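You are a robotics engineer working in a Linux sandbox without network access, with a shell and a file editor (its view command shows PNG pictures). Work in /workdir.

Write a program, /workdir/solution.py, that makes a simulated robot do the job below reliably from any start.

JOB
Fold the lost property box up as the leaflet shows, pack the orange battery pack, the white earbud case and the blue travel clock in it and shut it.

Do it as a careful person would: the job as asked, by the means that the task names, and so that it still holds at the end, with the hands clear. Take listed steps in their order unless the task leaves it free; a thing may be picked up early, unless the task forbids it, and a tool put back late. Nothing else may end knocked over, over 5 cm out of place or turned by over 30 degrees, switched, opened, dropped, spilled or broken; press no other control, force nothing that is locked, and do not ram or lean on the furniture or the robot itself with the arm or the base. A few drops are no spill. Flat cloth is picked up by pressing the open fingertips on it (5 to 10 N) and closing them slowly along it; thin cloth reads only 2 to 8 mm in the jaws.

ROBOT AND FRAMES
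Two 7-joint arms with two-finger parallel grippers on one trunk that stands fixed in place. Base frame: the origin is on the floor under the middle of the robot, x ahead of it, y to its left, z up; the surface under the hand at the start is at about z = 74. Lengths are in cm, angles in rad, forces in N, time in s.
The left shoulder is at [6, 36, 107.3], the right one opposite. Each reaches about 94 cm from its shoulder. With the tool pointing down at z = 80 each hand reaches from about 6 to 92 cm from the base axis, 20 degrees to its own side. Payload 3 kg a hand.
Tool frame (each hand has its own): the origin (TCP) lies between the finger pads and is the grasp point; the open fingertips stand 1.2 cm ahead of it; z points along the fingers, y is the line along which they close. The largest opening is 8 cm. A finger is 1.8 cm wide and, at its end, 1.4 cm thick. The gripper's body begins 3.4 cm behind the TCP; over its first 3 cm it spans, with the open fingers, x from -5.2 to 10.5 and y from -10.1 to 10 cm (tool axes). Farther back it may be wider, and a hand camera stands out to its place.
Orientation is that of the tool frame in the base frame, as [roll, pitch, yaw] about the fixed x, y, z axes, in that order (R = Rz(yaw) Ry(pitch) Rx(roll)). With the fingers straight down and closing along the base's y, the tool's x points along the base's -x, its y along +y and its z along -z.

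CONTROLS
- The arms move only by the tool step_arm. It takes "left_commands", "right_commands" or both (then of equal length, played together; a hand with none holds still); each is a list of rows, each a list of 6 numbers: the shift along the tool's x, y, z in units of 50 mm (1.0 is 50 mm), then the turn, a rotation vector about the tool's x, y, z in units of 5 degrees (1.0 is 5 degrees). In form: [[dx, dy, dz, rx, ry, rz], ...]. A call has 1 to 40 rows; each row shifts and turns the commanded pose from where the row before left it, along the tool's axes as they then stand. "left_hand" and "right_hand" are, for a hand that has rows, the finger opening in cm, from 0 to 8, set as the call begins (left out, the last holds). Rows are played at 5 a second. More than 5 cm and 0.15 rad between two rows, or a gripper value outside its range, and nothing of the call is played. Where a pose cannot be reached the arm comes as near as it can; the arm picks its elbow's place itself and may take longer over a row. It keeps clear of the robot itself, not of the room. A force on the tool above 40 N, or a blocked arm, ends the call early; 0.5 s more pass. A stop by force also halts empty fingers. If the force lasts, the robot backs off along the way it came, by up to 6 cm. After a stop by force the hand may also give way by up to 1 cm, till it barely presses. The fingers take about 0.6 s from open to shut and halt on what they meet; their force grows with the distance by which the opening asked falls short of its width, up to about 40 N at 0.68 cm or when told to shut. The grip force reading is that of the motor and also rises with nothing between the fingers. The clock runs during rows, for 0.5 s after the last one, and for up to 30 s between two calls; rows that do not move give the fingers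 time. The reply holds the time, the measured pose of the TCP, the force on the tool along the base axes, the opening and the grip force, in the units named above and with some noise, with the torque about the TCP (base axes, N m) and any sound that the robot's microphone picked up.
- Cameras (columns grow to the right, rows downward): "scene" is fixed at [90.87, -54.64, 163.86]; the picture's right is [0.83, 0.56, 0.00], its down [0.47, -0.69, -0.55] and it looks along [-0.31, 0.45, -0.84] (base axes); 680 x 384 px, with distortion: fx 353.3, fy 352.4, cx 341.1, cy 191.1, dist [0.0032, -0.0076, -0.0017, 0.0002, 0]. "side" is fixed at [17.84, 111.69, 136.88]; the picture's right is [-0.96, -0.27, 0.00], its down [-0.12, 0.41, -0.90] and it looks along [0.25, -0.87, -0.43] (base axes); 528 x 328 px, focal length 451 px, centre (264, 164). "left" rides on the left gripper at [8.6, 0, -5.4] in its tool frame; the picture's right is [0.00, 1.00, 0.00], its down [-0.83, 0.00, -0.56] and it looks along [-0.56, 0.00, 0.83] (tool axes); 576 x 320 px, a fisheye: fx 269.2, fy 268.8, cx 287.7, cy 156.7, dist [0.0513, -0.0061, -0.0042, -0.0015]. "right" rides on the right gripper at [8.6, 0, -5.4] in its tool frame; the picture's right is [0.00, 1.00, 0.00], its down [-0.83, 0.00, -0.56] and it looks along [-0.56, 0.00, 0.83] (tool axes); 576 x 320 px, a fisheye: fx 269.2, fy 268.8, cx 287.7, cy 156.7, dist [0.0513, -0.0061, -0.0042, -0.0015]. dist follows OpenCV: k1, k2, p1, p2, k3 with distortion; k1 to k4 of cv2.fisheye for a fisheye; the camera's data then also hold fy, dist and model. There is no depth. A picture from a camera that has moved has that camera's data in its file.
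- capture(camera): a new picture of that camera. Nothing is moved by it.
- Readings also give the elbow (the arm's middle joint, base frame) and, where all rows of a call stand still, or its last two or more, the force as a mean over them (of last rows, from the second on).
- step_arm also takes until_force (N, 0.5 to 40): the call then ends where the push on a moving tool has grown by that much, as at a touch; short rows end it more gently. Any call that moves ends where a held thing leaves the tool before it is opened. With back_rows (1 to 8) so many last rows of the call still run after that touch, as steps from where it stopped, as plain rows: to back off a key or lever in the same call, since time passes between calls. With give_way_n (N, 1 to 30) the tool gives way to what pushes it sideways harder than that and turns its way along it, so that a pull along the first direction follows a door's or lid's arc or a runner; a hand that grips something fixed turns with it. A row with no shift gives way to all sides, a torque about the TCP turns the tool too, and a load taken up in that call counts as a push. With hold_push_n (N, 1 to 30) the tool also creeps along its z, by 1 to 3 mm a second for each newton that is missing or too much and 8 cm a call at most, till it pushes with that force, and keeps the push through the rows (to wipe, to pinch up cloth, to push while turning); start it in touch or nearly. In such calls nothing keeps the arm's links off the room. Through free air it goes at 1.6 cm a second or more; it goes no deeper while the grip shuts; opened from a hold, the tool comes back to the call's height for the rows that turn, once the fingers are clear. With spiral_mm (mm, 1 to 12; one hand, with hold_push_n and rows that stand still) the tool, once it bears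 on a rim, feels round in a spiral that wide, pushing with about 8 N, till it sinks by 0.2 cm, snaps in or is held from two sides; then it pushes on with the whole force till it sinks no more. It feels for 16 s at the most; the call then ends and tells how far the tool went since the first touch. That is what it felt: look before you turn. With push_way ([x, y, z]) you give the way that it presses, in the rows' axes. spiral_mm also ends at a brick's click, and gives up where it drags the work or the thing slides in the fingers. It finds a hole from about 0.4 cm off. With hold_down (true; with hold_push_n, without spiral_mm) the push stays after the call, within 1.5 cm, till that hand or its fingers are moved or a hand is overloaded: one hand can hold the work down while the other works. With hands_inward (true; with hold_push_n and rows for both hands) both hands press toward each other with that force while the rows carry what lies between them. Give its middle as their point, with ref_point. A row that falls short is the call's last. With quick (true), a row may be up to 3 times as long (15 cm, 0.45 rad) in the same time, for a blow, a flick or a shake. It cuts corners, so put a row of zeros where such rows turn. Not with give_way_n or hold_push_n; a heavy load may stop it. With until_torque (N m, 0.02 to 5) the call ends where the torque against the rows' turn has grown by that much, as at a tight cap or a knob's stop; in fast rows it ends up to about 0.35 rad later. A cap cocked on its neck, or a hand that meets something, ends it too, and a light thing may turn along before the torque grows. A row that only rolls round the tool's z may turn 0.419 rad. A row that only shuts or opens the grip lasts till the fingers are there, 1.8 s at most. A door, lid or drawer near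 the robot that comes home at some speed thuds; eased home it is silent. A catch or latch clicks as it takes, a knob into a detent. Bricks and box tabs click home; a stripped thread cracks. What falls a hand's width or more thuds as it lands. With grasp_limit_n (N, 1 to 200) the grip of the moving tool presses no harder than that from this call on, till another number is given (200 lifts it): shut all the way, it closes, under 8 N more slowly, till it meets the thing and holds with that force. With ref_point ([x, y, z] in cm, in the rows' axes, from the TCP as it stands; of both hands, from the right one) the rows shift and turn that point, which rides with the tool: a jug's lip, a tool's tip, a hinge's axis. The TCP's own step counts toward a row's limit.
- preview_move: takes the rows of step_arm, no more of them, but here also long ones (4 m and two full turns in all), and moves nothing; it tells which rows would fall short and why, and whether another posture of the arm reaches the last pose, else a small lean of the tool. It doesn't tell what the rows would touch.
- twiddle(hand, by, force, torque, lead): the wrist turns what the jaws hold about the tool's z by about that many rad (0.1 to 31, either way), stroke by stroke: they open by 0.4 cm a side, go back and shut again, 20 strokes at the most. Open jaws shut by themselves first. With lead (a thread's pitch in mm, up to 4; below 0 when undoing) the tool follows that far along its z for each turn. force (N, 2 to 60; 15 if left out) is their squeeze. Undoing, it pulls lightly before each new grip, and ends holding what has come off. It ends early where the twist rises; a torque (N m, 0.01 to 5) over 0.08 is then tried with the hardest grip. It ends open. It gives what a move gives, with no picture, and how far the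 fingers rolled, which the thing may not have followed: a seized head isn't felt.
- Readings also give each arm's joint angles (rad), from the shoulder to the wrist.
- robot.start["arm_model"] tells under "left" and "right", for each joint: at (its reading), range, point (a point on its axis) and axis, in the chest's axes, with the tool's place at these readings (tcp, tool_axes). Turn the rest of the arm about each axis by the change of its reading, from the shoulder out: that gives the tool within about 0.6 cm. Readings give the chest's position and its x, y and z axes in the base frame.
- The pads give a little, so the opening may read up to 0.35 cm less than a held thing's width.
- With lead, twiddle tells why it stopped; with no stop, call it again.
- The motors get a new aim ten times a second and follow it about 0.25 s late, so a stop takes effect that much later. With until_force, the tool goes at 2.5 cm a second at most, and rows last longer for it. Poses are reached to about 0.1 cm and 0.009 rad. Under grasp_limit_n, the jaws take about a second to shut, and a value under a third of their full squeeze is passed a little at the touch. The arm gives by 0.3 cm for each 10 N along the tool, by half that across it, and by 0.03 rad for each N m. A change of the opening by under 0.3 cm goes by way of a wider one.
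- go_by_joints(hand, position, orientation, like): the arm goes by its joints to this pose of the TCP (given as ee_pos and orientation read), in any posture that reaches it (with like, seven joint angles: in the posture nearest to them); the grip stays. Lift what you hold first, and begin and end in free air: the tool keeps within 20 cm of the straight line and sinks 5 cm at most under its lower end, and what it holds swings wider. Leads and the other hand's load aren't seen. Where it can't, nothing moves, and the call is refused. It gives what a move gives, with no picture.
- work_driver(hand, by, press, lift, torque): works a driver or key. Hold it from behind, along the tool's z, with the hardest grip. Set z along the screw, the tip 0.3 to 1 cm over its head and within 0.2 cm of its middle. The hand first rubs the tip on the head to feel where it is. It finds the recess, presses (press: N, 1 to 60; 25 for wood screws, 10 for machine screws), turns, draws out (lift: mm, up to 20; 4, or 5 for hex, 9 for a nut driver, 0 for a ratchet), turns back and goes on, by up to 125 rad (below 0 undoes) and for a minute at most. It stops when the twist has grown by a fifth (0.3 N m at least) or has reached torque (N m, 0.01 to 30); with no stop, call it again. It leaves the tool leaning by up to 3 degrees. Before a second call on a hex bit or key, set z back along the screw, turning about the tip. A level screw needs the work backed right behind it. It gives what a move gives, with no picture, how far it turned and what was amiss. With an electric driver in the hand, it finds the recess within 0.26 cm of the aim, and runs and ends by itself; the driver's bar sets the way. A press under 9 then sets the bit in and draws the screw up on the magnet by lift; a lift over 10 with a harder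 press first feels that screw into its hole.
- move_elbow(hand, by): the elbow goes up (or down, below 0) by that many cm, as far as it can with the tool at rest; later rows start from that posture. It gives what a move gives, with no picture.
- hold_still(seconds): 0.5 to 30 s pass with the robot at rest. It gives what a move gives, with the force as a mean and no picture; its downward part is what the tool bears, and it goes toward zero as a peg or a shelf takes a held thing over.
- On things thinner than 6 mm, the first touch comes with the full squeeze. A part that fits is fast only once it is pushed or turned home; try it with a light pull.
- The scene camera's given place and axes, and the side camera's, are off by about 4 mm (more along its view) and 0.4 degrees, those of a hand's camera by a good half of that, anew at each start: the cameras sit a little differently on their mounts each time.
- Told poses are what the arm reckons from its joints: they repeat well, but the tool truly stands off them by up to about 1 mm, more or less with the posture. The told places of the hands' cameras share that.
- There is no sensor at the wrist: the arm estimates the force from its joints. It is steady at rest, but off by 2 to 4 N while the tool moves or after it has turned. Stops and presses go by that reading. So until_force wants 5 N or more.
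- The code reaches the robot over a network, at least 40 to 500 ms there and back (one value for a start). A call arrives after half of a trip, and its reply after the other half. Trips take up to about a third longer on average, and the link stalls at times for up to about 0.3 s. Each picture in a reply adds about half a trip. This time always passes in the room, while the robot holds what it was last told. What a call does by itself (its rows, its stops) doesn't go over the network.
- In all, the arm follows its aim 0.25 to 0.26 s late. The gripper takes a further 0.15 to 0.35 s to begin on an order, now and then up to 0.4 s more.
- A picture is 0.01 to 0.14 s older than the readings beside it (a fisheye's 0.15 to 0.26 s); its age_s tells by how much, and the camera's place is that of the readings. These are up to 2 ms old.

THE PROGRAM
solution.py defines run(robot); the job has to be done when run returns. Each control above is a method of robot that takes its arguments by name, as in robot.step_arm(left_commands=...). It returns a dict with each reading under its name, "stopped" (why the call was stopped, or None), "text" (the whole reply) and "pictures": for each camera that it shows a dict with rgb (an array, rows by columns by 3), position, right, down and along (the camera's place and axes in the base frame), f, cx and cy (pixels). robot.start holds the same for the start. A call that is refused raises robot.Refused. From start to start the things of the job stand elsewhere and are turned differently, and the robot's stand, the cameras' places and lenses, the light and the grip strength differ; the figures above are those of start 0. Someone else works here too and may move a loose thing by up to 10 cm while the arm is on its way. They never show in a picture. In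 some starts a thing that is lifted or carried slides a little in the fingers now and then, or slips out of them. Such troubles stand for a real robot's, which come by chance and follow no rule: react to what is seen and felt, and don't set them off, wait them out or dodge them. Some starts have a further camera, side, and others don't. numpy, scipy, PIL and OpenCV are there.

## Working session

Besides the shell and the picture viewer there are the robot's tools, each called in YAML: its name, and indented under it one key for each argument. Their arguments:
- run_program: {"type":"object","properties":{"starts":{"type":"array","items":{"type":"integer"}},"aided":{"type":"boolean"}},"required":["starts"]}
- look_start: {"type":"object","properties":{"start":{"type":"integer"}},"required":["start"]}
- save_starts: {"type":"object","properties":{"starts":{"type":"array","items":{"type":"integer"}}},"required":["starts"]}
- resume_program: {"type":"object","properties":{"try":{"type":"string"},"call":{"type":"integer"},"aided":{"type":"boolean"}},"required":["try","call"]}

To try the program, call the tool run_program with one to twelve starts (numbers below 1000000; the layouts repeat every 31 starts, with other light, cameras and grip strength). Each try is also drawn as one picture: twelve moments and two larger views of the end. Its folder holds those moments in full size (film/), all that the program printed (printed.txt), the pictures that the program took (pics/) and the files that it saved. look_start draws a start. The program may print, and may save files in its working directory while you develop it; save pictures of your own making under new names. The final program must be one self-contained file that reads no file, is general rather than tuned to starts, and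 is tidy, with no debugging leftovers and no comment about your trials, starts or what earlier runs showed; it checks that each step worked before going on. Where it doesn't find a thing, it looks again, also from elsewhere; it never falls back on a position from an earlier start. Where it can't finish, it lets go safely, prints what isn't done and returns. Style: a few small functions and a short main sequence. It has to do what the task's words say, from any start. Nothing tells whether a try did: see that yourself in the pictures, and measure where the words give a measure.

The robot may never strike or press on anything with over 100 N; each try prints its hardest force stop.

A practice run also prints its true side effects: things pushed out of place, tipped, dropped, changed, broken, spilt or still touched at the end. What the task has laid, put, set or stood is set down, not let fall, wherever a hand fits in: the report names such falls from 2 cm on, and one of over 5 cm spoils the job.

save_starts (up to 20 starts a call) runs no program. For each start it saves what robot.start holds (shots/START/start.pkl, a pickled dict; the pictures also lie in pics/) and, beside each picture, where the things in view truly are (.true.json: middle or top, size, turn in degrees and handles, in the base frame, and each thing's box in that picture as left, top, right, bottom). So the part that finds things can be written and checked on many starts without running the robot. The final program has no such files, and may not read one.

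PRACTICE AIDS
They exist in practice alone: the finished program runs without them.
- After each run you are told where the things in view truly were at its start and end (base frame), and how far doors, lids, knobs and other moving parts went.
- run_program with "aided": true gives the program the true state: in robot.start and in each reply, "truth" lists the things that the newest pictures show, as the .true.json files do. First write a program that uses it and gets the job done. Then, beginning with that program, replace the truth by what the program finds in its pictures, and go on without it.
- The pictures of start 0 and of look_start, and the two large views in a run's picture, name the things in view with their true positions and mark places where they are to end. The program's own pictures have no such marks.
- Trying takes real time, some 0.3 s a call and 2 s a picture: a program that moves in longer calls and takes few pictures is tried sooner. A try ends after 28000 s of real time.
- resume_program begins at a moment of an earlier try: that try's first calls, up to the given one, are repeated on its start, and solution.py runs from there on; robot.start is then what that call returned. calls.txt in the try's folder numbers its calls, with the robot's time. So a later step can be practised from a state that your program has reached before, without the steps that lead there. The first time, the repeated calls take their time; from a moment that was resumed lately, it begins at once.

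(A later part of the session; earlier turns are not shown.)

```bash
cd /workdir; ls; ls dev runs
```

```text
dev
pics
runs
shots
solution.py
start0
tmp
dev:
cam.py
d.sh
dry.py
e1.py
lib0.py
mont.py
steps.py

runs:
003_start0
004_start0
005_start0
006_start0
007_start0
008_start0
009_start0
010_start0
011_start0
012_start0
013_start0
014_start0
015_start0
016_start0
017_start0
018_start0
019_start0
020_start0
021_start0
```

```bash
cd /workdir; cat dev/lib0.py; cat dev/steps.py; cat dev/e1.py; cat dev/d.sh
```

```text
import numpy as np, cv2, math, time, pickle
from scipy.spatial.transform import Rotation as Rot

def V(*a): return np.array(a, float)
def unit(v): v=np.asarray(v,float); return v/np.linalg.norm(v)
def rot(axis, deg): return Rot.from_rotvec(unit(axis)*math.radians(deg)).as_matrix()
X,Y,Z=np.eye(3)
DOWN=np.diag([-1.,1,-1])
def frame(z,y):
    z=unit(z); y=unit(y-z*np.dot(y,z)); return np.column_stack([np.cross(y,z),y,z])

np.set_printoptions(suppress=True,linewidth=200)
HANDS=('left','right'); DRY=False; QUIET=False
def line(a,b,step=3.0,turn=7.0,n=None):
    rv=Rot.from_matrix(a[1].T@b[1]).as_rotvec()
    n=n or max(1,math.ceil(np.linalg.norm(b[0]-a[0])/step),math.ceil(math.degrees(np.linalg.norm(rv))/turn))
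    return [(a[0]+(b[0]-a[0])*k/n, a[1]@Rot.from_rotvec(rv*k/n).as_matrix()) for k in range(1,n+1)]
def to_rows(start,path):
    p,R=start; out=[]
    for q,S in path:
        out.append([float(v) for v in np.r_[R.T@(q-p)/5, Rot.from_matrix(R.T@S).as_rotvec()/math.radians(5)]])
        p,R=q,S
    return out
class Bot:
    def __init__(s, robot):
        s.r=robot; s.last=robot.start; s.n=0; s.truth=robot.start.get('truth')
        if 'left_ee_pos' not in s.last: s.call('hold_still',seconds=0.5)
        s.cmd={h:s.pose(h) for h in HANDS}
    def pose(s,h):
        return V(*s.last[h+'_ee_pos']), Rot.from_euler('xyz',s.last[h+'_orientation']).as_matrix()
    def force(s,h): return V(*s.last[h+'_wrist_force'])
    def call(s,name,**kw):
        r=getattr(s.r,name)(**kw); s.n+=1
        if 'left_ee_pos' in r: s.last=r
        if 'truth' in r: s.truth=r['truth']
        return r
    def play(s,paths,grip=None,keep=False,**kw):
        n=max(len(p) for p in paths.values())
        paths={h:p+[p[-1]]*(n-len(p)) for h,p in paths.items()}
        for i in range(0,n,40):
            a={h+'_commands':to_rows(s.cmd[h],p[i:i+40]) for h,p in paths.items()}
            if grip is not None:
                for h in paths: a[h+'_hand']=grip[h] if isinstance(grip,dict) else grip
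            r=s.call('step_arm',**a,**kw)
            extra=[l for l in r['text'].split('\n') if l and not l.startswith(('time','left_','right_','chest','left joints allow','right joints allow'))]
            extra=[l for l in extra if 'touch' not in l and 'as much as was asked' not in l and 'stops so far' not in l]
            if extra and not QUIET: print(f'  !![{s.n}]',' | '.join(extra)[:110])
            bad=bool(r['stopped'])
            for h,p in paths.items():
                s.cmd[h]=p[i:i+40][-1]
                if not bad and 'hold_push_n' not in kw and np.linalg.norm(s.cmd[h][0]-s.pose(h)[0])>1.3: print('  !! short',h,(s.cmd[h][0]-s.pose(h)[0]).round(1))
                if bad or not (keep or i+40<n): s.cmd[h]=s.pose(h)
            if bad: break
        return r
    def way(s,h,*poses,step=3.0,turn=7.0):
        a=s.cmd[h]; out=[]
        for q in poses:
            if not isinstance(q,tuple): q=(np.asarray(q,float),a[1])
            seg=line(a,q,step,turn)
            prev=seg[-2] if len(seg)>1 else a
            if np.linalg.norm(prev[0]-q[0])>1.2:
                f=line(prev,q,n=10); seg=seg[:-1]+[f[5],f[8],f[9]]
            out+=seg; a=q
        return out
    def go(s,h,*poses,grip=None,step=3.0,turn=7.0,**kw):
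        return s.play({h:s.way(h,*poses,step=step,turn=turn)},grip,**kw)
    def grip(s,h,w,n=4,**kw): return s.play({h:[s.cmd[h]]*n},w,**kw)
    def cap(s,c):
        return s.call('capture',camera=c)['pictures'][c]

class Box:
    def __init__(s,o,ev):
        s.o=V(o[0],o[1],74.0); s.v=unit(V(ev[0],ev[1],0)); s.u=np.cross(s.v,Z)*np.sign(s.v[1]); s.M=np.column_stack([s.u,s.v,Z])
        s.F,s.K=HANDS if s.v[1]>0 else HANDS[::-1]; s.m=np.sign(s.v[1])
    def P(s,u,v,h): return s.o+s.M@V(u,v,h)
    def D(s,u,v,h): return s.M@V(u,v,h)
    def inv(s,p): return s.M.T@(np.asarray(p)-s.o)
    def R(s,cam=180,lu=0,lv=0):
        z=-unit(s.D(tan(lu),tan(lv),1)); x=s.D(cos(cam),sin(cam),0); x=unit(x-z*(x@z))
        return np.column_stack([x,np.cross(z,x),z])
    def T(s,u,v,h,R,loc=(0,0,1.2)): return (s.P(u,v,h)-R@(V(*loc)*V(1,s.m,1)),R)
def sin(a): return math.sin(math.radians(a))
def cos(a): return math.cos(math.radians(a))
def tan(a): return math.tan(math.radians(a))
def true_box(truth):
    t={x['name']:x for x in truth}
    b=t['lost property box']; a=math.radians(b['yaw'])
    return Box(b['centre'],V(math.sin(a),-math.cos(a),0))
SHORT={'left side':'S+','right side':'S-','left front ear':'Ef+','right front ear':'Ef-','left back ear':'Eb+','right back ear':'Eb-','front wall':'FW','wall top':'WT','inner wall':'IW','back wall':'BW','lid':'LID','lid flap':'FL','left lid wing':'W+','right lid wing':'W-'}
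def angles(r):
    out=[]
    for x in r.get('truth') or []:
        if 'now' in x and abs(x['now'])>1.5: out.append(f"{SHORT[x['name'][18:]]}={x['now']:.0f}")
        if x['name']=='lost property box': out.append(f"box={x['centre'][0]},{x['centre'][1]},{x['yaw']:.0f}"+(f",z{x['centre'][2]},t{x.get('tilt')}" if x.get('tilt') else ''))
    return ' '.join(sorted(out))
def show(b,B,h,tag=''):
    if DRY: return
    r=b.last; o='left' if h=='right' else 'right'
    print(f"[{b.n}] {tag} {h[0]} p={B.inv(b.pose(h)[0]).round(2)} F={(B.M.T@b.force(h)).round(1)} w={r[h+'_gripper_width']} oF={(B.M.T@b.force(o)).round().astype(int)} {angles({'truth':b.truth})}")
def tip_pose(point,R,local):
    return (np.asarray(point)-R@np.asarray(local,float),R)
def tbox(b):
    if DRY: return b.B
    for c in (None,'scene','side'):
        if c: b.cap(c)
        t={x['name'][18:]:x for x in b.truth if x['name'].startswith('lost')}
        if '' in t: break
    c=V(*t['']['centre']); a=math.radians(t['']['yaw']); ev=V(math.sin(a),-math.cos(a),0)
    if 'left front ear' in t and 'right front ear' in t and 0: pass
    for n in ('lid','lid flap'):
        if n in t and abs(t[n]['pivot'][2]-74.1)<0.3: ev=c-V(*t[n]['pivot'])
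    return Box(c,ev)
def still(b,h,n): return [b.cmd[h]]*n
def touch(b,h,depth=1.5,force=6):
    return b.go(h,b.cmd[h][0]-Z*depth,step=0.25,until_force=force)
def hold(b,B,h,u,v,R,w,force=20):
    b.go(h,B.T(u,v,9,R),grip=w)
    b.go(h,B.T(u,v,1.0,R))
    b.play({h:still(b,h,4)},hold_push_n=force,hold_down=True,push_way=list(R.T@-Z))
def raised(b,h,height=9):
    p,R=b.cmd[h]; return (V(p[0],p[1],max(p[2],74+height)),R)
def rest(b,B,hands=None):
    hands=hands or HANDS
    b.play({h:b.way(h,raised(b,h),B.T(0,27 if h==B.F else -27,14,B.R())) for h in hands})
def drag(b,B,T):
    spots={B.F:(0,11),B.K:(0,-22)}
    b.play({h:b.way(h,B.T(*s,6,B.R()),B.T(*s,0.8,B.R())) for h,s in spots.items()},grip=0)
    a0=math.atan2(B.v[1],B.v[0]); a1=math.atan2(T.v[1],T.v[0])
    n=int(max(np.linalg.norm(B.P(*s,0)-T.P(*s,0)) for s in spots.values())/0.8)+2
    paths={h:[] for h in spots}
    b.play({h:b.way(h,B.T(*s,-0.1,B.R()),step=0.1) for h,s in spots.items()},keep=True)
    for k in list(np.linspace(0,1,n)):
        a=a0+(a1-a0)*k; C=Box(B.o+(T.o-B.o)*k,(math.cos(a),math.sin(a)))
        for h,s in spots.items(): paths[h].append(C.T(*s,-0.1,C.R()))
    b.play(paths,keep=True); show(b,T,'left','dragged')
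    b.play({h:b.way(h,b.cmd[h][0]+Z*3) for h in spots})
    b.B=T
def tr(b,name,key='now'):
    return next((x[key] for x in b.truth if x['name'].endswith(name)),np.nan)
class Edge:
    """A panel's hinge point, its outward direction and the tool that works on it."""
    def __init__(s,B,u,v,out,length,cam):
        s.B=B; s.u,s.v=u,v; s.e=V(cos(out),sin(out)); s.L=length; s.cam=cam
        s.loc=V(-0.9*cos(out-cam),0,1.2)
    def P(s,d,h,lean=0,shift=0):
        q=V(s.u,s.v)+s.e*d+V(-s.e[1],s.e[0])*shift
        return s.B.T(*q,h,s.B.R(s.cam,*(s.e*lean)),s.loc)
    def where(s,b,h):
        p,R=b.pose(h); q=s.B.inv(p+R@s.loc); return (q[:2]-V(s.u,s.v))@s.e,q[2]
def slide(b,h,E,d):
    z=b.cmd[h][0][2]; p,R=E.P(d,0); p[2]=z
    r=b.play({h:still(b,h,2)+line(b.cmd[h],(p,R),0.1)},hold_push_n=5,keep=True)
    b.cmd[h][0][2]=b.pose(h)[0][2]-0.12
    return E.where(b,h)
def pry(b,h,E,name,tops=(4,26,45),pre=0.27,probe=True):
    L=E.L
    b.go(h,E.P(L+0.6,8),E.P(L+0.6,0.7),grip=0); b.go(h,E.P(L+0.5,0.3),step=0.15)
    d=L-pre
    for k in range(5):
        at,h0=slide(b,h,E,d)
        if at-d>0.22 or DRY or not probe: break
        d-=0.2
    out=[f'h0={h0:.2f} cmd={d:.2f} at={at:.2f} F={np.linalg.norm(b.force(h)[:2]):.0f}']
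    if not probe: at=L
    r=at-pre
    for top in tops:
        if top!=tops[0]:
            a,h0=slide(b,h,E,r); out.append(f'[{a-r:.2f},{h0:.2f}]')
        n=max(2,round(top/9))
        arc=[E.P(r*cos(t),h0+L*sin(t)) for t in np.linspace(0,top,n+1)[1:]]
        b.play({h:arc},keep=True); a=tr(b,name); w=E.where(b,h); ang=angles({'truth':b.truth})
        if top<10: b.go(h,E.P(at+0.3,h0+L*sin(top)),step=0.12)
        else: b.go(h,E.P(at+0.3,h0+L*sin(top)*0.6),E.P(at+0.3,h0+0.8),E.P(at+0.3,h0+0.5),E.P(at+0.3,h0+0.35),step=1.0)
        out.append(f'{top}: {a:.1f} off={w[1]-L*sin(a):.2f} defl={w[0]-r*cos(top):.2f} rest={tr(b,name):.1f} |')
    if not DRY: print(f'[{b.n}]',name,*out)
    return h0
def crease(b,h,E,over,shift=0):
    L=E.L; P=lambda d,z: E.P(d,z,10*np.clip(1-d/(L-1.3),0,1),shift)
    arc=lambda t,r=L-1.2: P(r*cos(t)+0.1*sin(t),0.1+r*sin(t)-0.1*cos(t))
    b.go(h,P(L+0.6,0.6),*[P((L-0.1)*cos(t),max(0.6,L*sin(t)-1.1)) for t in np.arange(15,86,10)],step=1.5)
    b.go(h,*[arc(t) for t in np.linspace(90,over,9)],step=1.0)
    b.call('hold_still',seconds=5); pass
    b.go(h,*[arc(t) for t in np.linspace(over,70,7)],P(L-1.3,L-1),P(L-1.3,9),step=1.5); show(b,E.B,h,'   free')
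def side(b,B,s,over=152):
    F,K=B.F,B.K
    hold(b,B,K,-7*s,-5.7,B.R(270,lu=12*s,lv=-11),0,25)
    E=Edge(B,9.6*s,2,90-90*s,5.2,180)
    b.go(F,B.T(15*s,14,11,B.R()))
    pry(b,F,E,'left side' if s*B.m>0 else 'right side')
    crease(b,F,E,over,5.5*s)
    b.play({F:b.way(F,B.T(15*s,14,12,B.R())),K:b.way(K,raised(b,K))})
def pinch_side(b,B,h,s,v,tilt=5):
    R=B.R(90 if v>0 else 270,lu=tilt*s,lv=20*np.sign(v))
    P=lambda z: B.T(s*(9.6+(z-0.1)*tan(tilt)),v,z,R)
    b.go(h,raised(b,h),P(9),grip=4.5); b.go(h,P(3.2))
    b.grip(h,0,5)
def let_go(b,h,w=4):
    b.grip(h,w,4); b.go(h,raised(b,h,10))
def ear(b,B,su,sv,over=142,keep=False):
    h,o=(B.F,B.K) if sv>0 else (B.K,B.F)
    def xy(t,n,a=4.0):
        return su*(9.85-a*sin(t)+n*cos(t)), sv*(8.23+a*cos(t)+n*sin(t))
    cam=180-sv*70; R=B.R(cam)
    sup=lambda t: 0.1+0.9*abs((x:=cos(cam)*su*cos(t)+sin(cam)*sv*sin(t)))+1.8*math.sqrt(max(0,1-x*x))
    b.go(h,raised(b,h),B.T(*xy(0,4),9,R),grip=0)
    pinch_side(b,B,o,su,-5.8*sv)
    b.go(h,B.T(*xy(0,4),3,R))
    b.go(h,*[B.T(*xy(t,sup(t)),3,R) for t in np.linspace(0,over,13)],step=1.2)
    b.call('hold_still',seconds=5); pass
    b.go(h,*[B.T(*xy(t,sup(t)+0.3),3,R) for t in np.linspace(over,55,7)],step=1.5)
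    b.go(h,raised(b,h))
    if not keep: let_go(b,o)
    show(b,B,h,'   free')
def front_wall(b,B):
    F=B.F; E=Edge(B,8.3,8.45,90,10.65,90)
    pry(b,F,E,'front wall',(2.5,30,45),0.2,False)
    b.go(F,E.P(10.9,0.6),*[E.P(10.4*cos(t),max(0.6,10.65*sin(t)-1.6)) for t in np.arange(15,91,7.5)],E.P(-0.9,9.1),step=1.5)
    b.call('hold_still',seconds=4); show(b,B,F,'up')
    b.go(F,E.P(8,9),step=1.5); show(b,B,F,'free')
def roll(b,B):
    F=B.F
    P=lambda v,z,l,w=4: B.T(-1,v,z,B.R(lv=l),(0,w/2,1.2))
    b.go(F,B.T(4,19,13,B.R(90)),P(24,13,10),P(23.5,4.5,15),grip=4)
    for q in ((14,7.3,15),(10.8,6.9,15),(9.4,5.3,15),(9.0,4.2,15),(8.7,3.8,15),(8.7,3.4,8),(8.7,3.0,0)):
        b.go(F,P(*q),step=1.0,turn=4); show(b,B,F,str(q))
    for w in (3.2,2.4,1.7,1.1,0.6):
        b.play({F:[P(8.7,2.8,0,w)]*3},w,grasp_limit_n=25); show(b,B,F,f'w{w}')
    b.cap('left')
    b.grip(F,0); show(b,B,F,'shut')
    let_go(b,F,3); show(b,B,F,'free')
def run(robot,B=None,edge=36):
    b=Bot(robot); b.B=B; B=tbox(b)
    T=Box((min(edge+17,61.5),6*B.m),Y*B.m)
    if DRY: drag(b,B,T); B=T; rest(b,B)
    for s in (-1,1):
        for k in range(3):
            side(b,B,s); B=tbox(b)
            if DRY or not tr(b,'left side' if s>0 else 'right side')<70: break
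    for su,sv in ((1,-1),(-1,-1),(-1,1),(1,1)):
        ear(b,B,su,sv,keep=su+sv==2); B=tbox(b)
    front_wall(b,B); B=tbox(b)
    roll(b,B)
    let_go(b,B.K); show(b,B,B.K,'all free')
    b.cap('side'); b.cap('scene')
#!/bin/bash
cd /workdir; cat dev/lib0.py dev/steps.py dev/e1.py > solution.py
python3 - "$@" <<'PY'
import sys; sys.path.insert(0,'dev'); sys.path.insert(0,'.')
import dry, solution as S
S.DRY=True
for edge in (35,53):
    print('edge',edge); S.run(dry.Fake(edge),S.Box((edge+9,4),S.Y),edge)
PY
```

View /workdir/start0/pics/000_scene.png

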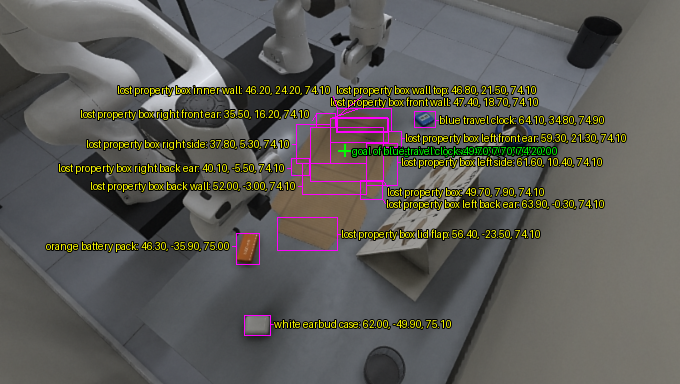

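```bash
cd /workdir; ls start0 start0/pics pics runs/021_start0 runs/018_start0 runs/018_start0/* shots/0 shots/0/pics tmp; cat runs/018_start0/printed.txt | head -80; cat dev/dry.py; cat dev/cam.py; cat dev/mont.py
```

```text
runs/018_start0/calls.txt
runs/018_start0/film.png
runs/018_start0/printed.txt
runs/018_start0/solution.py

pics:

runs/018_start0:
calls.txt
film
film.png
pics
printed.txt
solution.py

runs/018_start0/film:
00_0s.png
01_20s.png
02_39s.png
03_64s.png
04_81s.png
05_98s.png
06_119s.png
07_146s.png
08_176s.png
09_224s.png
10_267s.png
11_291s.png

runs/018_start0/pics:
151_side.json
151_side.png
152_left.json
152_left.png
158_side.json
158_side.png
159_scene.json
159_scene.png

runs/021_start0:
calls.txt
film
film.png
pics
printed.txt
solution.py

shots/0:
pics
start.pkl

shots/0/pics:
000_left.json
000_left.png
000_left.true.json
000_right.json
000_right.png
000_right.true.json
000_scene.json
000_scene.png
000_scene.true.json
000_side.json
000_side.png
000_side.true.json

start0:
pics

start0/pics:
000_left.json
000_left.png
000_right.json
000_right.png
000_scene.json
000_scene.png
000_side.json
000_side.png

tmp:
a.png
all0.png
all1.png
all2.png
m.py
s0_left.png
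s0_right.png
s0_scene.png
s0_side.png
  !![11] stopped in row 8 (left hand): the force on the tool passed its limit at 40 N (the readings are from after the stop); the commanded pose is now the measured one
[16] right side h0=0.04 cmd=4.70 at=4.95 F=8 | 4: 2.1 off=0.03 defl=0.20 rest=1.1 | 26: -0.0 off=2.25 defl=-0.05 rest=0.0 | 45: 9.8 off=2.69 defl=0.01 rest=9.8
[19] over l p=[-7.19  7.53  3.04] F=[-1.5  0.3  0.7] w=0.0 oF=[2 0 9] S-=10 box=53.7,6.3,179
[20]    free l p=[-14.37   7.52  10.14] F=[-0.9  0.  -0.5] w=0.0 oF=[ 2 -1  8] S-=10 box=53.7,6.3,179
[36] left side h0=0.03 cmd=4.90 at=5.15 F=7 | 4: 5.4 off=-0.11 defl=0.25 rest=1.0 | 26: 26.1 off=-0.06 defl=0.17 rest=7.5 | 45: 47.7 off=-0.28 defl=-0.07 rest=20.0
[39] over l p=[7.34 7.49 3.31] F=[ 3.6 -0.4  8.3] w=0.0 oF=[-2 -9 25] Eb+=-21 Ef+=-17 S+=147 S-=10 box=53.5,6.5,-179
[40]    free l p=[14.37  7.55 10.1 ] F=[-0.   0.6 -0.4] w=0.0 oF=[-4 -7 26] Eb+=-8 Ef+=-4 S+=85 S-=10 box=53.5,6.5,-179
[48] ear over r p=[ 5.68 -6.07  3.18] F=[-0.2  0.1  3.6] w=0.0 oF=[2 1 0] Eb+=143 Ef+=-4 S+=85 S-=10 box=53.5,6.4,-179
[52]    free r p=[  7.77 -12.39   7.92] F=[ 2.1 -0.9  1.9] w=0.0 oF=[ 4  1 -2] Eb+=83 Ef+=-4 S+=85 box=53.5,6.4,-179
[59] ear over r p=[-5.91 -6.24  3.3 ] F=[-0.5 -0.3  2.3] w=0.0 oF=[ 3  1 -1] Eb+=83 S+=85 S-=10 box=53.5,6.4,-179
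[63]    free r p=[ -7.74 -11.82   8.05] F=[0.5 0.1 1.7] w=0.0 oF=[3 1 0] Eb+=83 Ef+=-4 S-=10 box=53.5,6.4,-179
[70] ear over l p=[-5.7   6.36  3.94] F=[2.7 2.3 0.1] w=0.0 oF=[2 1 4] Eb+=83 Ef+=-4 S+=85 S-=10 box=53.5,6.4,-179
[74]    free l p=[-7.6  11.95  8.8 ] F=[ 3.4 -0.3  0.7] w=0.0 oF=[4 2 3] Eb+=83 Ef+=-4 S-=10 box=53.5,6.4,-179
[81] ear over l p=[6.01 6.31 4.04] F=[ 3.1  1.  -0.3] w=0.0 oF=[ 1 -1  3] Eb+=83 Ef+=141 S+=84 S-=10 box=53.3,6.4,-179
[83]    free l p=[ 7.93 12.59  8.84] F=[ 3.5  0.3 -0.8] w=0.0 oF=[1 2 1] Eb+=83 Ef+=82 S+=84 box=53.3,6.3,-179
[91] front wall h0=0.03 cmd=10.40 at=10.62 F=3 | 30: 0.3 off=5.22 defl=-0.01 rest=0.3 Eb+=83 Ef+=82 S+=84 box=53.3,6.4,-179 | 45: 35.2 off=1.33 defl=0.09 rest=10.9 Eb+=83 Ef+=82 FW=35 IW=10 S+=84 WT=11 box=53.3,6.3,-179
[93] up l p=[8.34 8.02 9.18] F=[ 1.5 -0.5  0.2] w=0.0 oF=[ 0 -1  2] Eb+=83 Ef+=99 FW=91 IW=6 S+=84 WT=20 box=53.3,6.3,-179
[95] top l p=[8.35 6.67 8.04] F=[ 1.6 -3.1  2.4] w=0.0 oF=[1 0 3] Eb+=83 Ef+=147 FW=97 IW=12 S+=84 WT=37 box=53.3,6.3,-179
[96] free l p=[ 8.32 16.38  8.62] F=[ 1.8 -2.1 -1.5] w=0.0 oF=[-2  2  3] Eb+=83 Ef+=87 FW=54 S+=84 WT=19 box=53.3,6.3,-179
[98] (11.8, 5.6, 20) l p=[-1.04 10.64  7.23] F=[-2.7  0.3 -1.7] w=3.48 oF=[ 0 -1  2] Eb+=83 Ef+=111 FW=92 IW=3 S+=84 S-=10 WT=25 box=53.2,6.2,-178
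[99] (9.3, 4.0, 30) l p=[-0.99  8.5   5.98] F=[-4.5  3.   2.2] w=3.48 oF=[ 2 -4  3] Eb+=83 Ef+=164 FW=102 IW=8 S+=83 S-=10 WT=40 box=53.2,6.0,-178
[100] (8.7, 3.8, 30) l p=[-0.92  8.03  5.82] F=[-4.3  6.5  3.4] w=3.45 oF=[ 4 -5  3] Eb+=83 Ef+=169 FW=105 IW=7 S+=82 S-=10 WT=44 box=53.2,5.9,-178
[101] (8.7, 3.2, 15) l p=[-0.86  7.28  5.28] F=[-5.   2.1 11.1] w=3.51 oF=[ 4 -2  3] Eb+=83 Ef+=172 FW=107 IW=2 S+=82 S-=10 WT=94 box=53.2,6.0,-178
  !![102] stopped in row 4 (left hand): the force on the tool passed its limit at 46 N (the readings are from after the stop); the commanded pose is now the measured one
[102] (8.7, 2.6, 0) l p=[-0.76  6.68  5.49] F=[-2.5 -3.3  3.7] w=3.54 oF=[1 0 2] Eb+=83 Ef+=172 FW=109 IW=5 S+=80 S-=10 WT=93 box=53.2,6.0,-178
  !![103] stopped in row 3 (left hand): the force on the tool passed its limit at 44 N (the readings are from after the stop); the commanded pose is now the measured one
[103] w2.8 l p=[-0.71  6.49  5.26] F=[-2.5 -4.7  0.5] w=3.63 oF=[0 1 6] Eb+=83 Ef+=172 FW=104 IW=6 S+=81 S-=10 WT=96 box=53.3,6.2,-179
[104] w2.1 l p=[-0.97  7.87  3.61] F=[-1.6 -2.7 -1. ] w=2.07 oF=[1 0 7] Eb+=83 Ef+=168 FW=84 IW=10 S+=82 S-=10 WT=143 box=53.4,6.2,-179
[105] w1.5 l p=[-0.92  8.1   3.63] F=[-1.4 -4.9  0. ] w=1.62 oF=[-1  1  5] Eb+=83 Ef+=166 FW=84 IW=8 S+=82 S-=10 WT=150 box=53.4,6.3,-179
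[106] w1.0 l p=[-0.96  8.36  3.7 ] F=[-0.9 -5.5 -0.4] w=1.53 oF=[-1  3  7] Eb+=83 Ef+=165 FW=82 IW=3 S+=82 S-=10 WT=156 box=53.4,6.3,-179
[107] w0.5 l p=[-0.9   8.48  3.68] F=[-1.4 -6.8  0.6] w=1.5 oF=[1 5 6] Eb+=83 Ef+=165 FW=82 IW=2 S+=82 S-=10 WT=158 box=53.4,6.4,-179
[110] shut l p=[-0.9   8.49  3.68] F=[-1.4 -7.   0.6] w=1.5 oF=[1 5 7] Eb+=83 Ef+=165 FW=82 S+=82 S-=10 WT=158 box=53.4,6.4,-179
[112] free l p=[-1.    8.65  9.99] F=[-2.7 -2.2 -2.3] w=2.97 oF=[0 0 7] Eb+=83 Ef+=101 FW=62 S+=82 S-=10 WT=93 box=53.4,6.2,-179
[114] all free r p=[10.48 -6.21  8.84] F=[ 0.1 -0.   2.8] w=3.96 oF=[-2 -2 -2] Eb+=83 Ef+=101 FW=62 S+=82 S-=10 WT=93 box=53.4,6.2,-179
"""Fake robot: replays rows through IK and reports reach, joint margins and arm-arm clearance."""
import numpy as np, pickle, math
from scipy.spatial.transform import Rotation as Rot
S0=pickle.load(open('/workdir/shots/0/start.pkl','rb'))
CH=np.array([0,0,107.29])
class Arm:
    def __init__(s,h):
        m=S0['arm_model'][h]; s.at=np.array(m['at']); s.lim=np.array(m['range']); s.pt=np.array(m['point'])+CH
        s.ax=np.array(m['axis']); s.ax/=np.linalg.norm(s.ax,axis=1)[:,None]
        s.tcp=np.array(m['tcp'])+CH; s.R0=Rot.from_matrix(np.array(m['tool_axes']).T).as_matrix(); s.q=s.at.copy()
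        s.pref=np.array([0,0.2,0,2.0,0,0.9,0])
    def fk(s,q):
        R=np.eye(3); t=np.zeros(3); P=[];A=[]
        Rs=Rot.from_rotvec(s.ax*(q-s.at)[:,None]).as_matrix()
        for i in range(7):
            P.append(R@s.pt[i]+t); A.append(R@s.ax[i])
            t=t+R@(s.pt[i]-Rs[i]@s.pt[i]); R=R@Rs[i]
        return R@s.tcp+t,R@s.R0,np.array(P),np.array(A)
    def ik(s,p,R,iters=25):
        q=s.q.copy()
        for it in range(iters):
            x,Q,P,A=s.fk(q)
            e=np.r_[(p-x)/30,Rot.from_matrix(R@Q.T).as_rotvec()]
            if it>2 and np.linalg.norm(e)<5e-4: break
            J=np.vstack([np.cross(A,x-P).T/30,A.T])
            Ji=J.T@np.linalg.inv(J@J.T+1e-3*np.eye(6))
            lo=np.maximum(0,0.4-(q-s.lim[:,0])); hi=np.maximum(0,0.4-(s.lim[:,1]-q))
            g=(0.03*np.array([0,0,-q[2],0,-q[4],0,0])+0.5*(lo-hi)) if it<3 else np.zeros(7)
            q=np.clip(q+np.clip(Ji@e+(np.eye(7)-Ji@J)@g,-.3,.3),s.lim[:,0],s.lim[:,1])
        s.q=q; x,Q,P,A=s.fk(q); s.P=P
        return np.linalg.norm(p-x), np.linalg.norm(Rot.from_matrix(R@Q.T).as_rotvec())
def boxes(w):
    return [((-3.2,-10.2,-12.6),(3.2,10.2,-4.6)),((-2.4,-10.2,-4.6),(2.4,10.2,-3.4)),((-5.6,-2.2,-9.5),(-2,2.2,-4.2)),((6.6,-1.5,-7.4),(10.6,1.5,-3.4)),((3,-.7,-11),(8,.7,-6.5)),
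            ((-1,w/2,-3.4),(1,w/2+2,1.2)),((-1,-w/2-2,-3.4),(1,-w/2,1.2)),((-3.6,-9,-16),(3.6,9,-12))]
_c={}
def pts(w):
    w=round(w,1)
    if w not in _c:
        out=[]
        for lo,hi in boxes(w):
            g=[np.linspace(a,b,max(2,int((b-a)/1.3)+1)) for a,b in zip(lo,hi)]
            G=np.stack(np.meshgrid(*g),-1).reshape(-1,3); out.append(G[(np.isclose(G,lo)|np.isclose(G,hi)).any(1)])
        _c[w]=np.vstack(out)
    return _c[w]
def caps(a,p,R):
    z=R[:,2]
    return [(p-z*15,p-z*24,5.0),(p-z*20.7,a.P[4],5.8),(a.P[4],a.P[3],6.3),(a.P[3],a.P[0],7)]
def sdf(a,p,R,w,X):
    L=(X-p)@R; d=np.full(len(X),99.)
    for lo,hi in boxes(w):
        e=np.maximum(np.array(lo)-L,L-np.array(hi)); d=np.minimum(d,np.linalg.norm(np.maximum(e,0),axis=1)+np.minimum(e.max(1),0))
    for A,B,r in caps(a,p,R):
        t=np.clip((X-A)@(B-A)/((B-A)@(B-A)),0,1); d=np.minimum(d,np.linalg.norm(X-A-t[:,None]*(B-A),axis=1)-r)
    return d
class Refused(Exception): pass
class Fake:
    Refused=Refused
    def __init__(s,edge=45,start=None,near=1.5,verbose=True):
        st=start or S0
        s.arm={h:Arm(h) for h in ('left','right')}; s.edge=edge; s.n=0; s.near=near; s.tag=''
        s.p={h:(np.array(st[h+'_ee_pos']),Rot.from_euler('xyz',st[h+'_orientation']).as_matrix()) for h in s.arm}
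        s.w={h:8.0 for h in s.arm}
        for h in s.arm: s.arm[h].ik(*s.p[h])
        s.start=s.reply()
    def reply(s,stopped=None):
        r={'stopped':stopped,'text':'','pictures':{},'truth':[]}
        for h,(p,R) in s.p.items():
            r.update({h+'_ee_pos':list(p),h+'_orientation':list(Rot.from_matrix(R).as_euler('xyz')),h+'_wrist_force':[0,0,0],h+'_wrist_torque':[0,0,0],h+'_gripper_width':s.w[h],h+'_grasp_force':0,h+'_joint angles':list(s.arm[h].q)})
        return r
    def clearance(s):
        d=99
        for h,o in (('left','right'),('right','left')):
            p,R=s.p[h]
            d=min(d,sdf(s.arm[o],*s.p[o],s.w[o],pts(s.w[h])@R.T+p).min())
            for A,B,r in caps(s.arm[h],p,R):
                d=min(d,sdf(s.arm[o],*s.p[o],s.w[o],A+np.linspace(0,1,12)[:,None]*(B-A)).min()-r)
        return d
    def hold_still(s,**k): s.n+=1; return s.reply()
    def capture(s,camera): s.n+=1; return {'pictures':{camera:None},'stopped':None,'text':''}
    def step_arm(s,**k):
        import traceback
        s.n+=1; rows={h:k[h+'_commands'] for h in s.arm if h+'_commands' in k}
        for h in rows:
            if h+'_hand' in k: s.w[h]=k[h+'_hand']
        n=len(next(iter(rows.values()))); assert n<=40
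        worst={'clear':99,'reach':0,'lim':9,'low':99}; info={}; stopped=None
        for i in range(n):
            for h in rows:
                r=np.array(rows[h][i]); p,R=s.p[h]
                if np.linalg.norm(r[:3])>1.0001 or np.linalg.norm(r[3:])*math.radians(5)>0.15: raise Refused(f'row {i} too long {r.round(2)}')
                p,R=p+R@r[:3]*5,R@Rot.from_rotvec(r[3:]*math.radians(5)).as_matrix()
                X=pts(s.w[h])@R.T+p; on=X[:,0]>s.edge
                low=X[on,2].min()-74 if on.any() else 99
                if 'hold_push_n' in k and low<2: p=p-np.array([0,0,low-0.2])
                if 'until_force' in k and low<0: p=p-np.array([0,0,low]); stopped='touch'; low=0
                s.p[h]=(p,R); e,a=s.arm[h].ik(p,R); q=s.arm[h].q
                m=np.minimum(q-s.arm[h].lim[:,0],s.arm[h].lim[:,1]-q); m[3]=min(m[3],q[3]-0.5)
                if e+10*a>worst['reach']: worst['reach']=e+10*a; info['reach']=(h,i)
                if m.min()<worst['lim']: worst['lim']=m.min(); info['lim']=(h,i,f'q{m.argmin()+1}={q[m.argmin()]:.2f}')
                if low<worst['low']: worst['low']=low; info['low']=(h,i)
            c=s.clearance()
            if c<worst['clear']: worst['clear']=c; info['clear']=i
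            if stopped: break
        msg=[f'{k}={worst[k]:.2f}{info[k] if isinstance(info[k],tuple) else (info[k],)}/{n}' for k,bad in (('clear',worst['clear']<s.near),('reach',worst['reach']>0.15),('lim',worst['lim']<0.12),('low',worst['low']<-0.6)) if bad]
        if msg:
            where=[f'{f.name}:{f.lineno}' for f in traceback.extract_stack()[:-1] if f.name not in ('call','play','go','<module>','_play','move')][-2:]
            print(f'DRY[{s.n}]',*where,*msg)
        return s.reply(stopped)
import numpy as np, cv2, json
def load(path):
    c=json.load(open(path.replace('.png','.json')))
    c={k:(np.array(v) if isinstance(v,list) else v) for k,v in c.items()}
    c['rgb']=cv2.imread(path)[:,:,::-1].copy(); return c
def project(c,P):
    d=np.asarray(P,float)-c['position']
    x,y,z=d@c['right'],d@c['down'],d@c['along']
    k=c.get('dist'); m=c.get('model')
    if m=='fisheye':
        r=np.hypot(x,y)+1e-9; t=np.arctan2(r,z); t2=t*t
        s=t*(1+t2*(k[0]+t2*(k[1]+t2*(k[2]+t2*k[3]))))/r
        u,v=x*s,y*s; ok=t<1.2
    else:
        ok=z>1; zz=np.where(ok,z,1); u,v=x/zz,y/zz
        if k is not None:
            r2=u*u+v*v; ok=ok&(r2<2); s=1+r2*(k[0]+r2*(k[1]+r2*k[4]))
            u,v=u*s+2*k[2]*u*v+k[3]*(r2+2*u*u), v*s+k[2]*(r2+2*v*v)+2*k[3]*u*v
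    U=np.where(ok,c['cx']+c['f']*u,-1e4); W=np.where(ok,c['cy']+c.get('fy',c['f'])*v,-1e4)
    return np.stack([U,W],-1)
def ortho(c,o,ex,ey,xr,yr,res):
    xs=np.arange(xr[0],xr[1],1/res); ys=np.arange(yr[0],yr[1],1/res)
    P=np.asarray(o)+xs[None,:,None]*ex+ys[:,None,None]*ey
    uv=project(c,P).astype(np.float32)
    return cv2.remap(c['rgb'],uv[...,0],uv[...,1],cv2.INTER_CUBIC)
import sys,glob,cv2,numpy as np
# usage: mont.py rundir pattern cols scale [x0 y0 x1 y1]
d,pat,cols,sc=sys.argv[1],sys.argv[2],int(sys.argv[3]),float(sys.argv[4])
if not d.startswith('runs'): d=sorted(glob.glob(f'runs/{d}*'))[-1] if d!='last' else sorted(glob.glob('runs/*'))[-1]
fs=[]
for p in pat.split(','): fs+=[f for f in sorted(glob.glob(f'{d}/{p}.png')) if '000_' not in f]
ims=[]
for f in fs:
    im=cv2.imread(f)
    if len(sys.argv)>5:
        x0,y0,x1,y1=map(int,sys.argv[5:9]); im=im[y0:y1,x0:x1]
    im=np.clip(im*min(2.0,230/np.percentile(im,98)),0,255).astype(np.uint8)
    im=cv2.resize(im,None,fx=sc,fy=sc,interpolation=cv2.INTER_CUBIC)
    cv2.putText(im,f.split('/')[-1][:-4],(3,14),0,.5,(0,255,255),1); ims.append(im)
H=max(i.shape[0] for i in ims); W=max(i.shape[1] for i in ims)
ims=[cv2.copyMakeBorder(i,0,H-i.shape[0],0,W-i.shape[1],0) for i in ims]
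while len(ims)%cols: ims.append(ims[0]*0)
out=np.vstack([np.hstack(ims[i:i+cols]) for i in range(0,len(ims),cols)])
cv2.imwrite('tmp/a.png',out); print(d,len(fs),out.shape)
```

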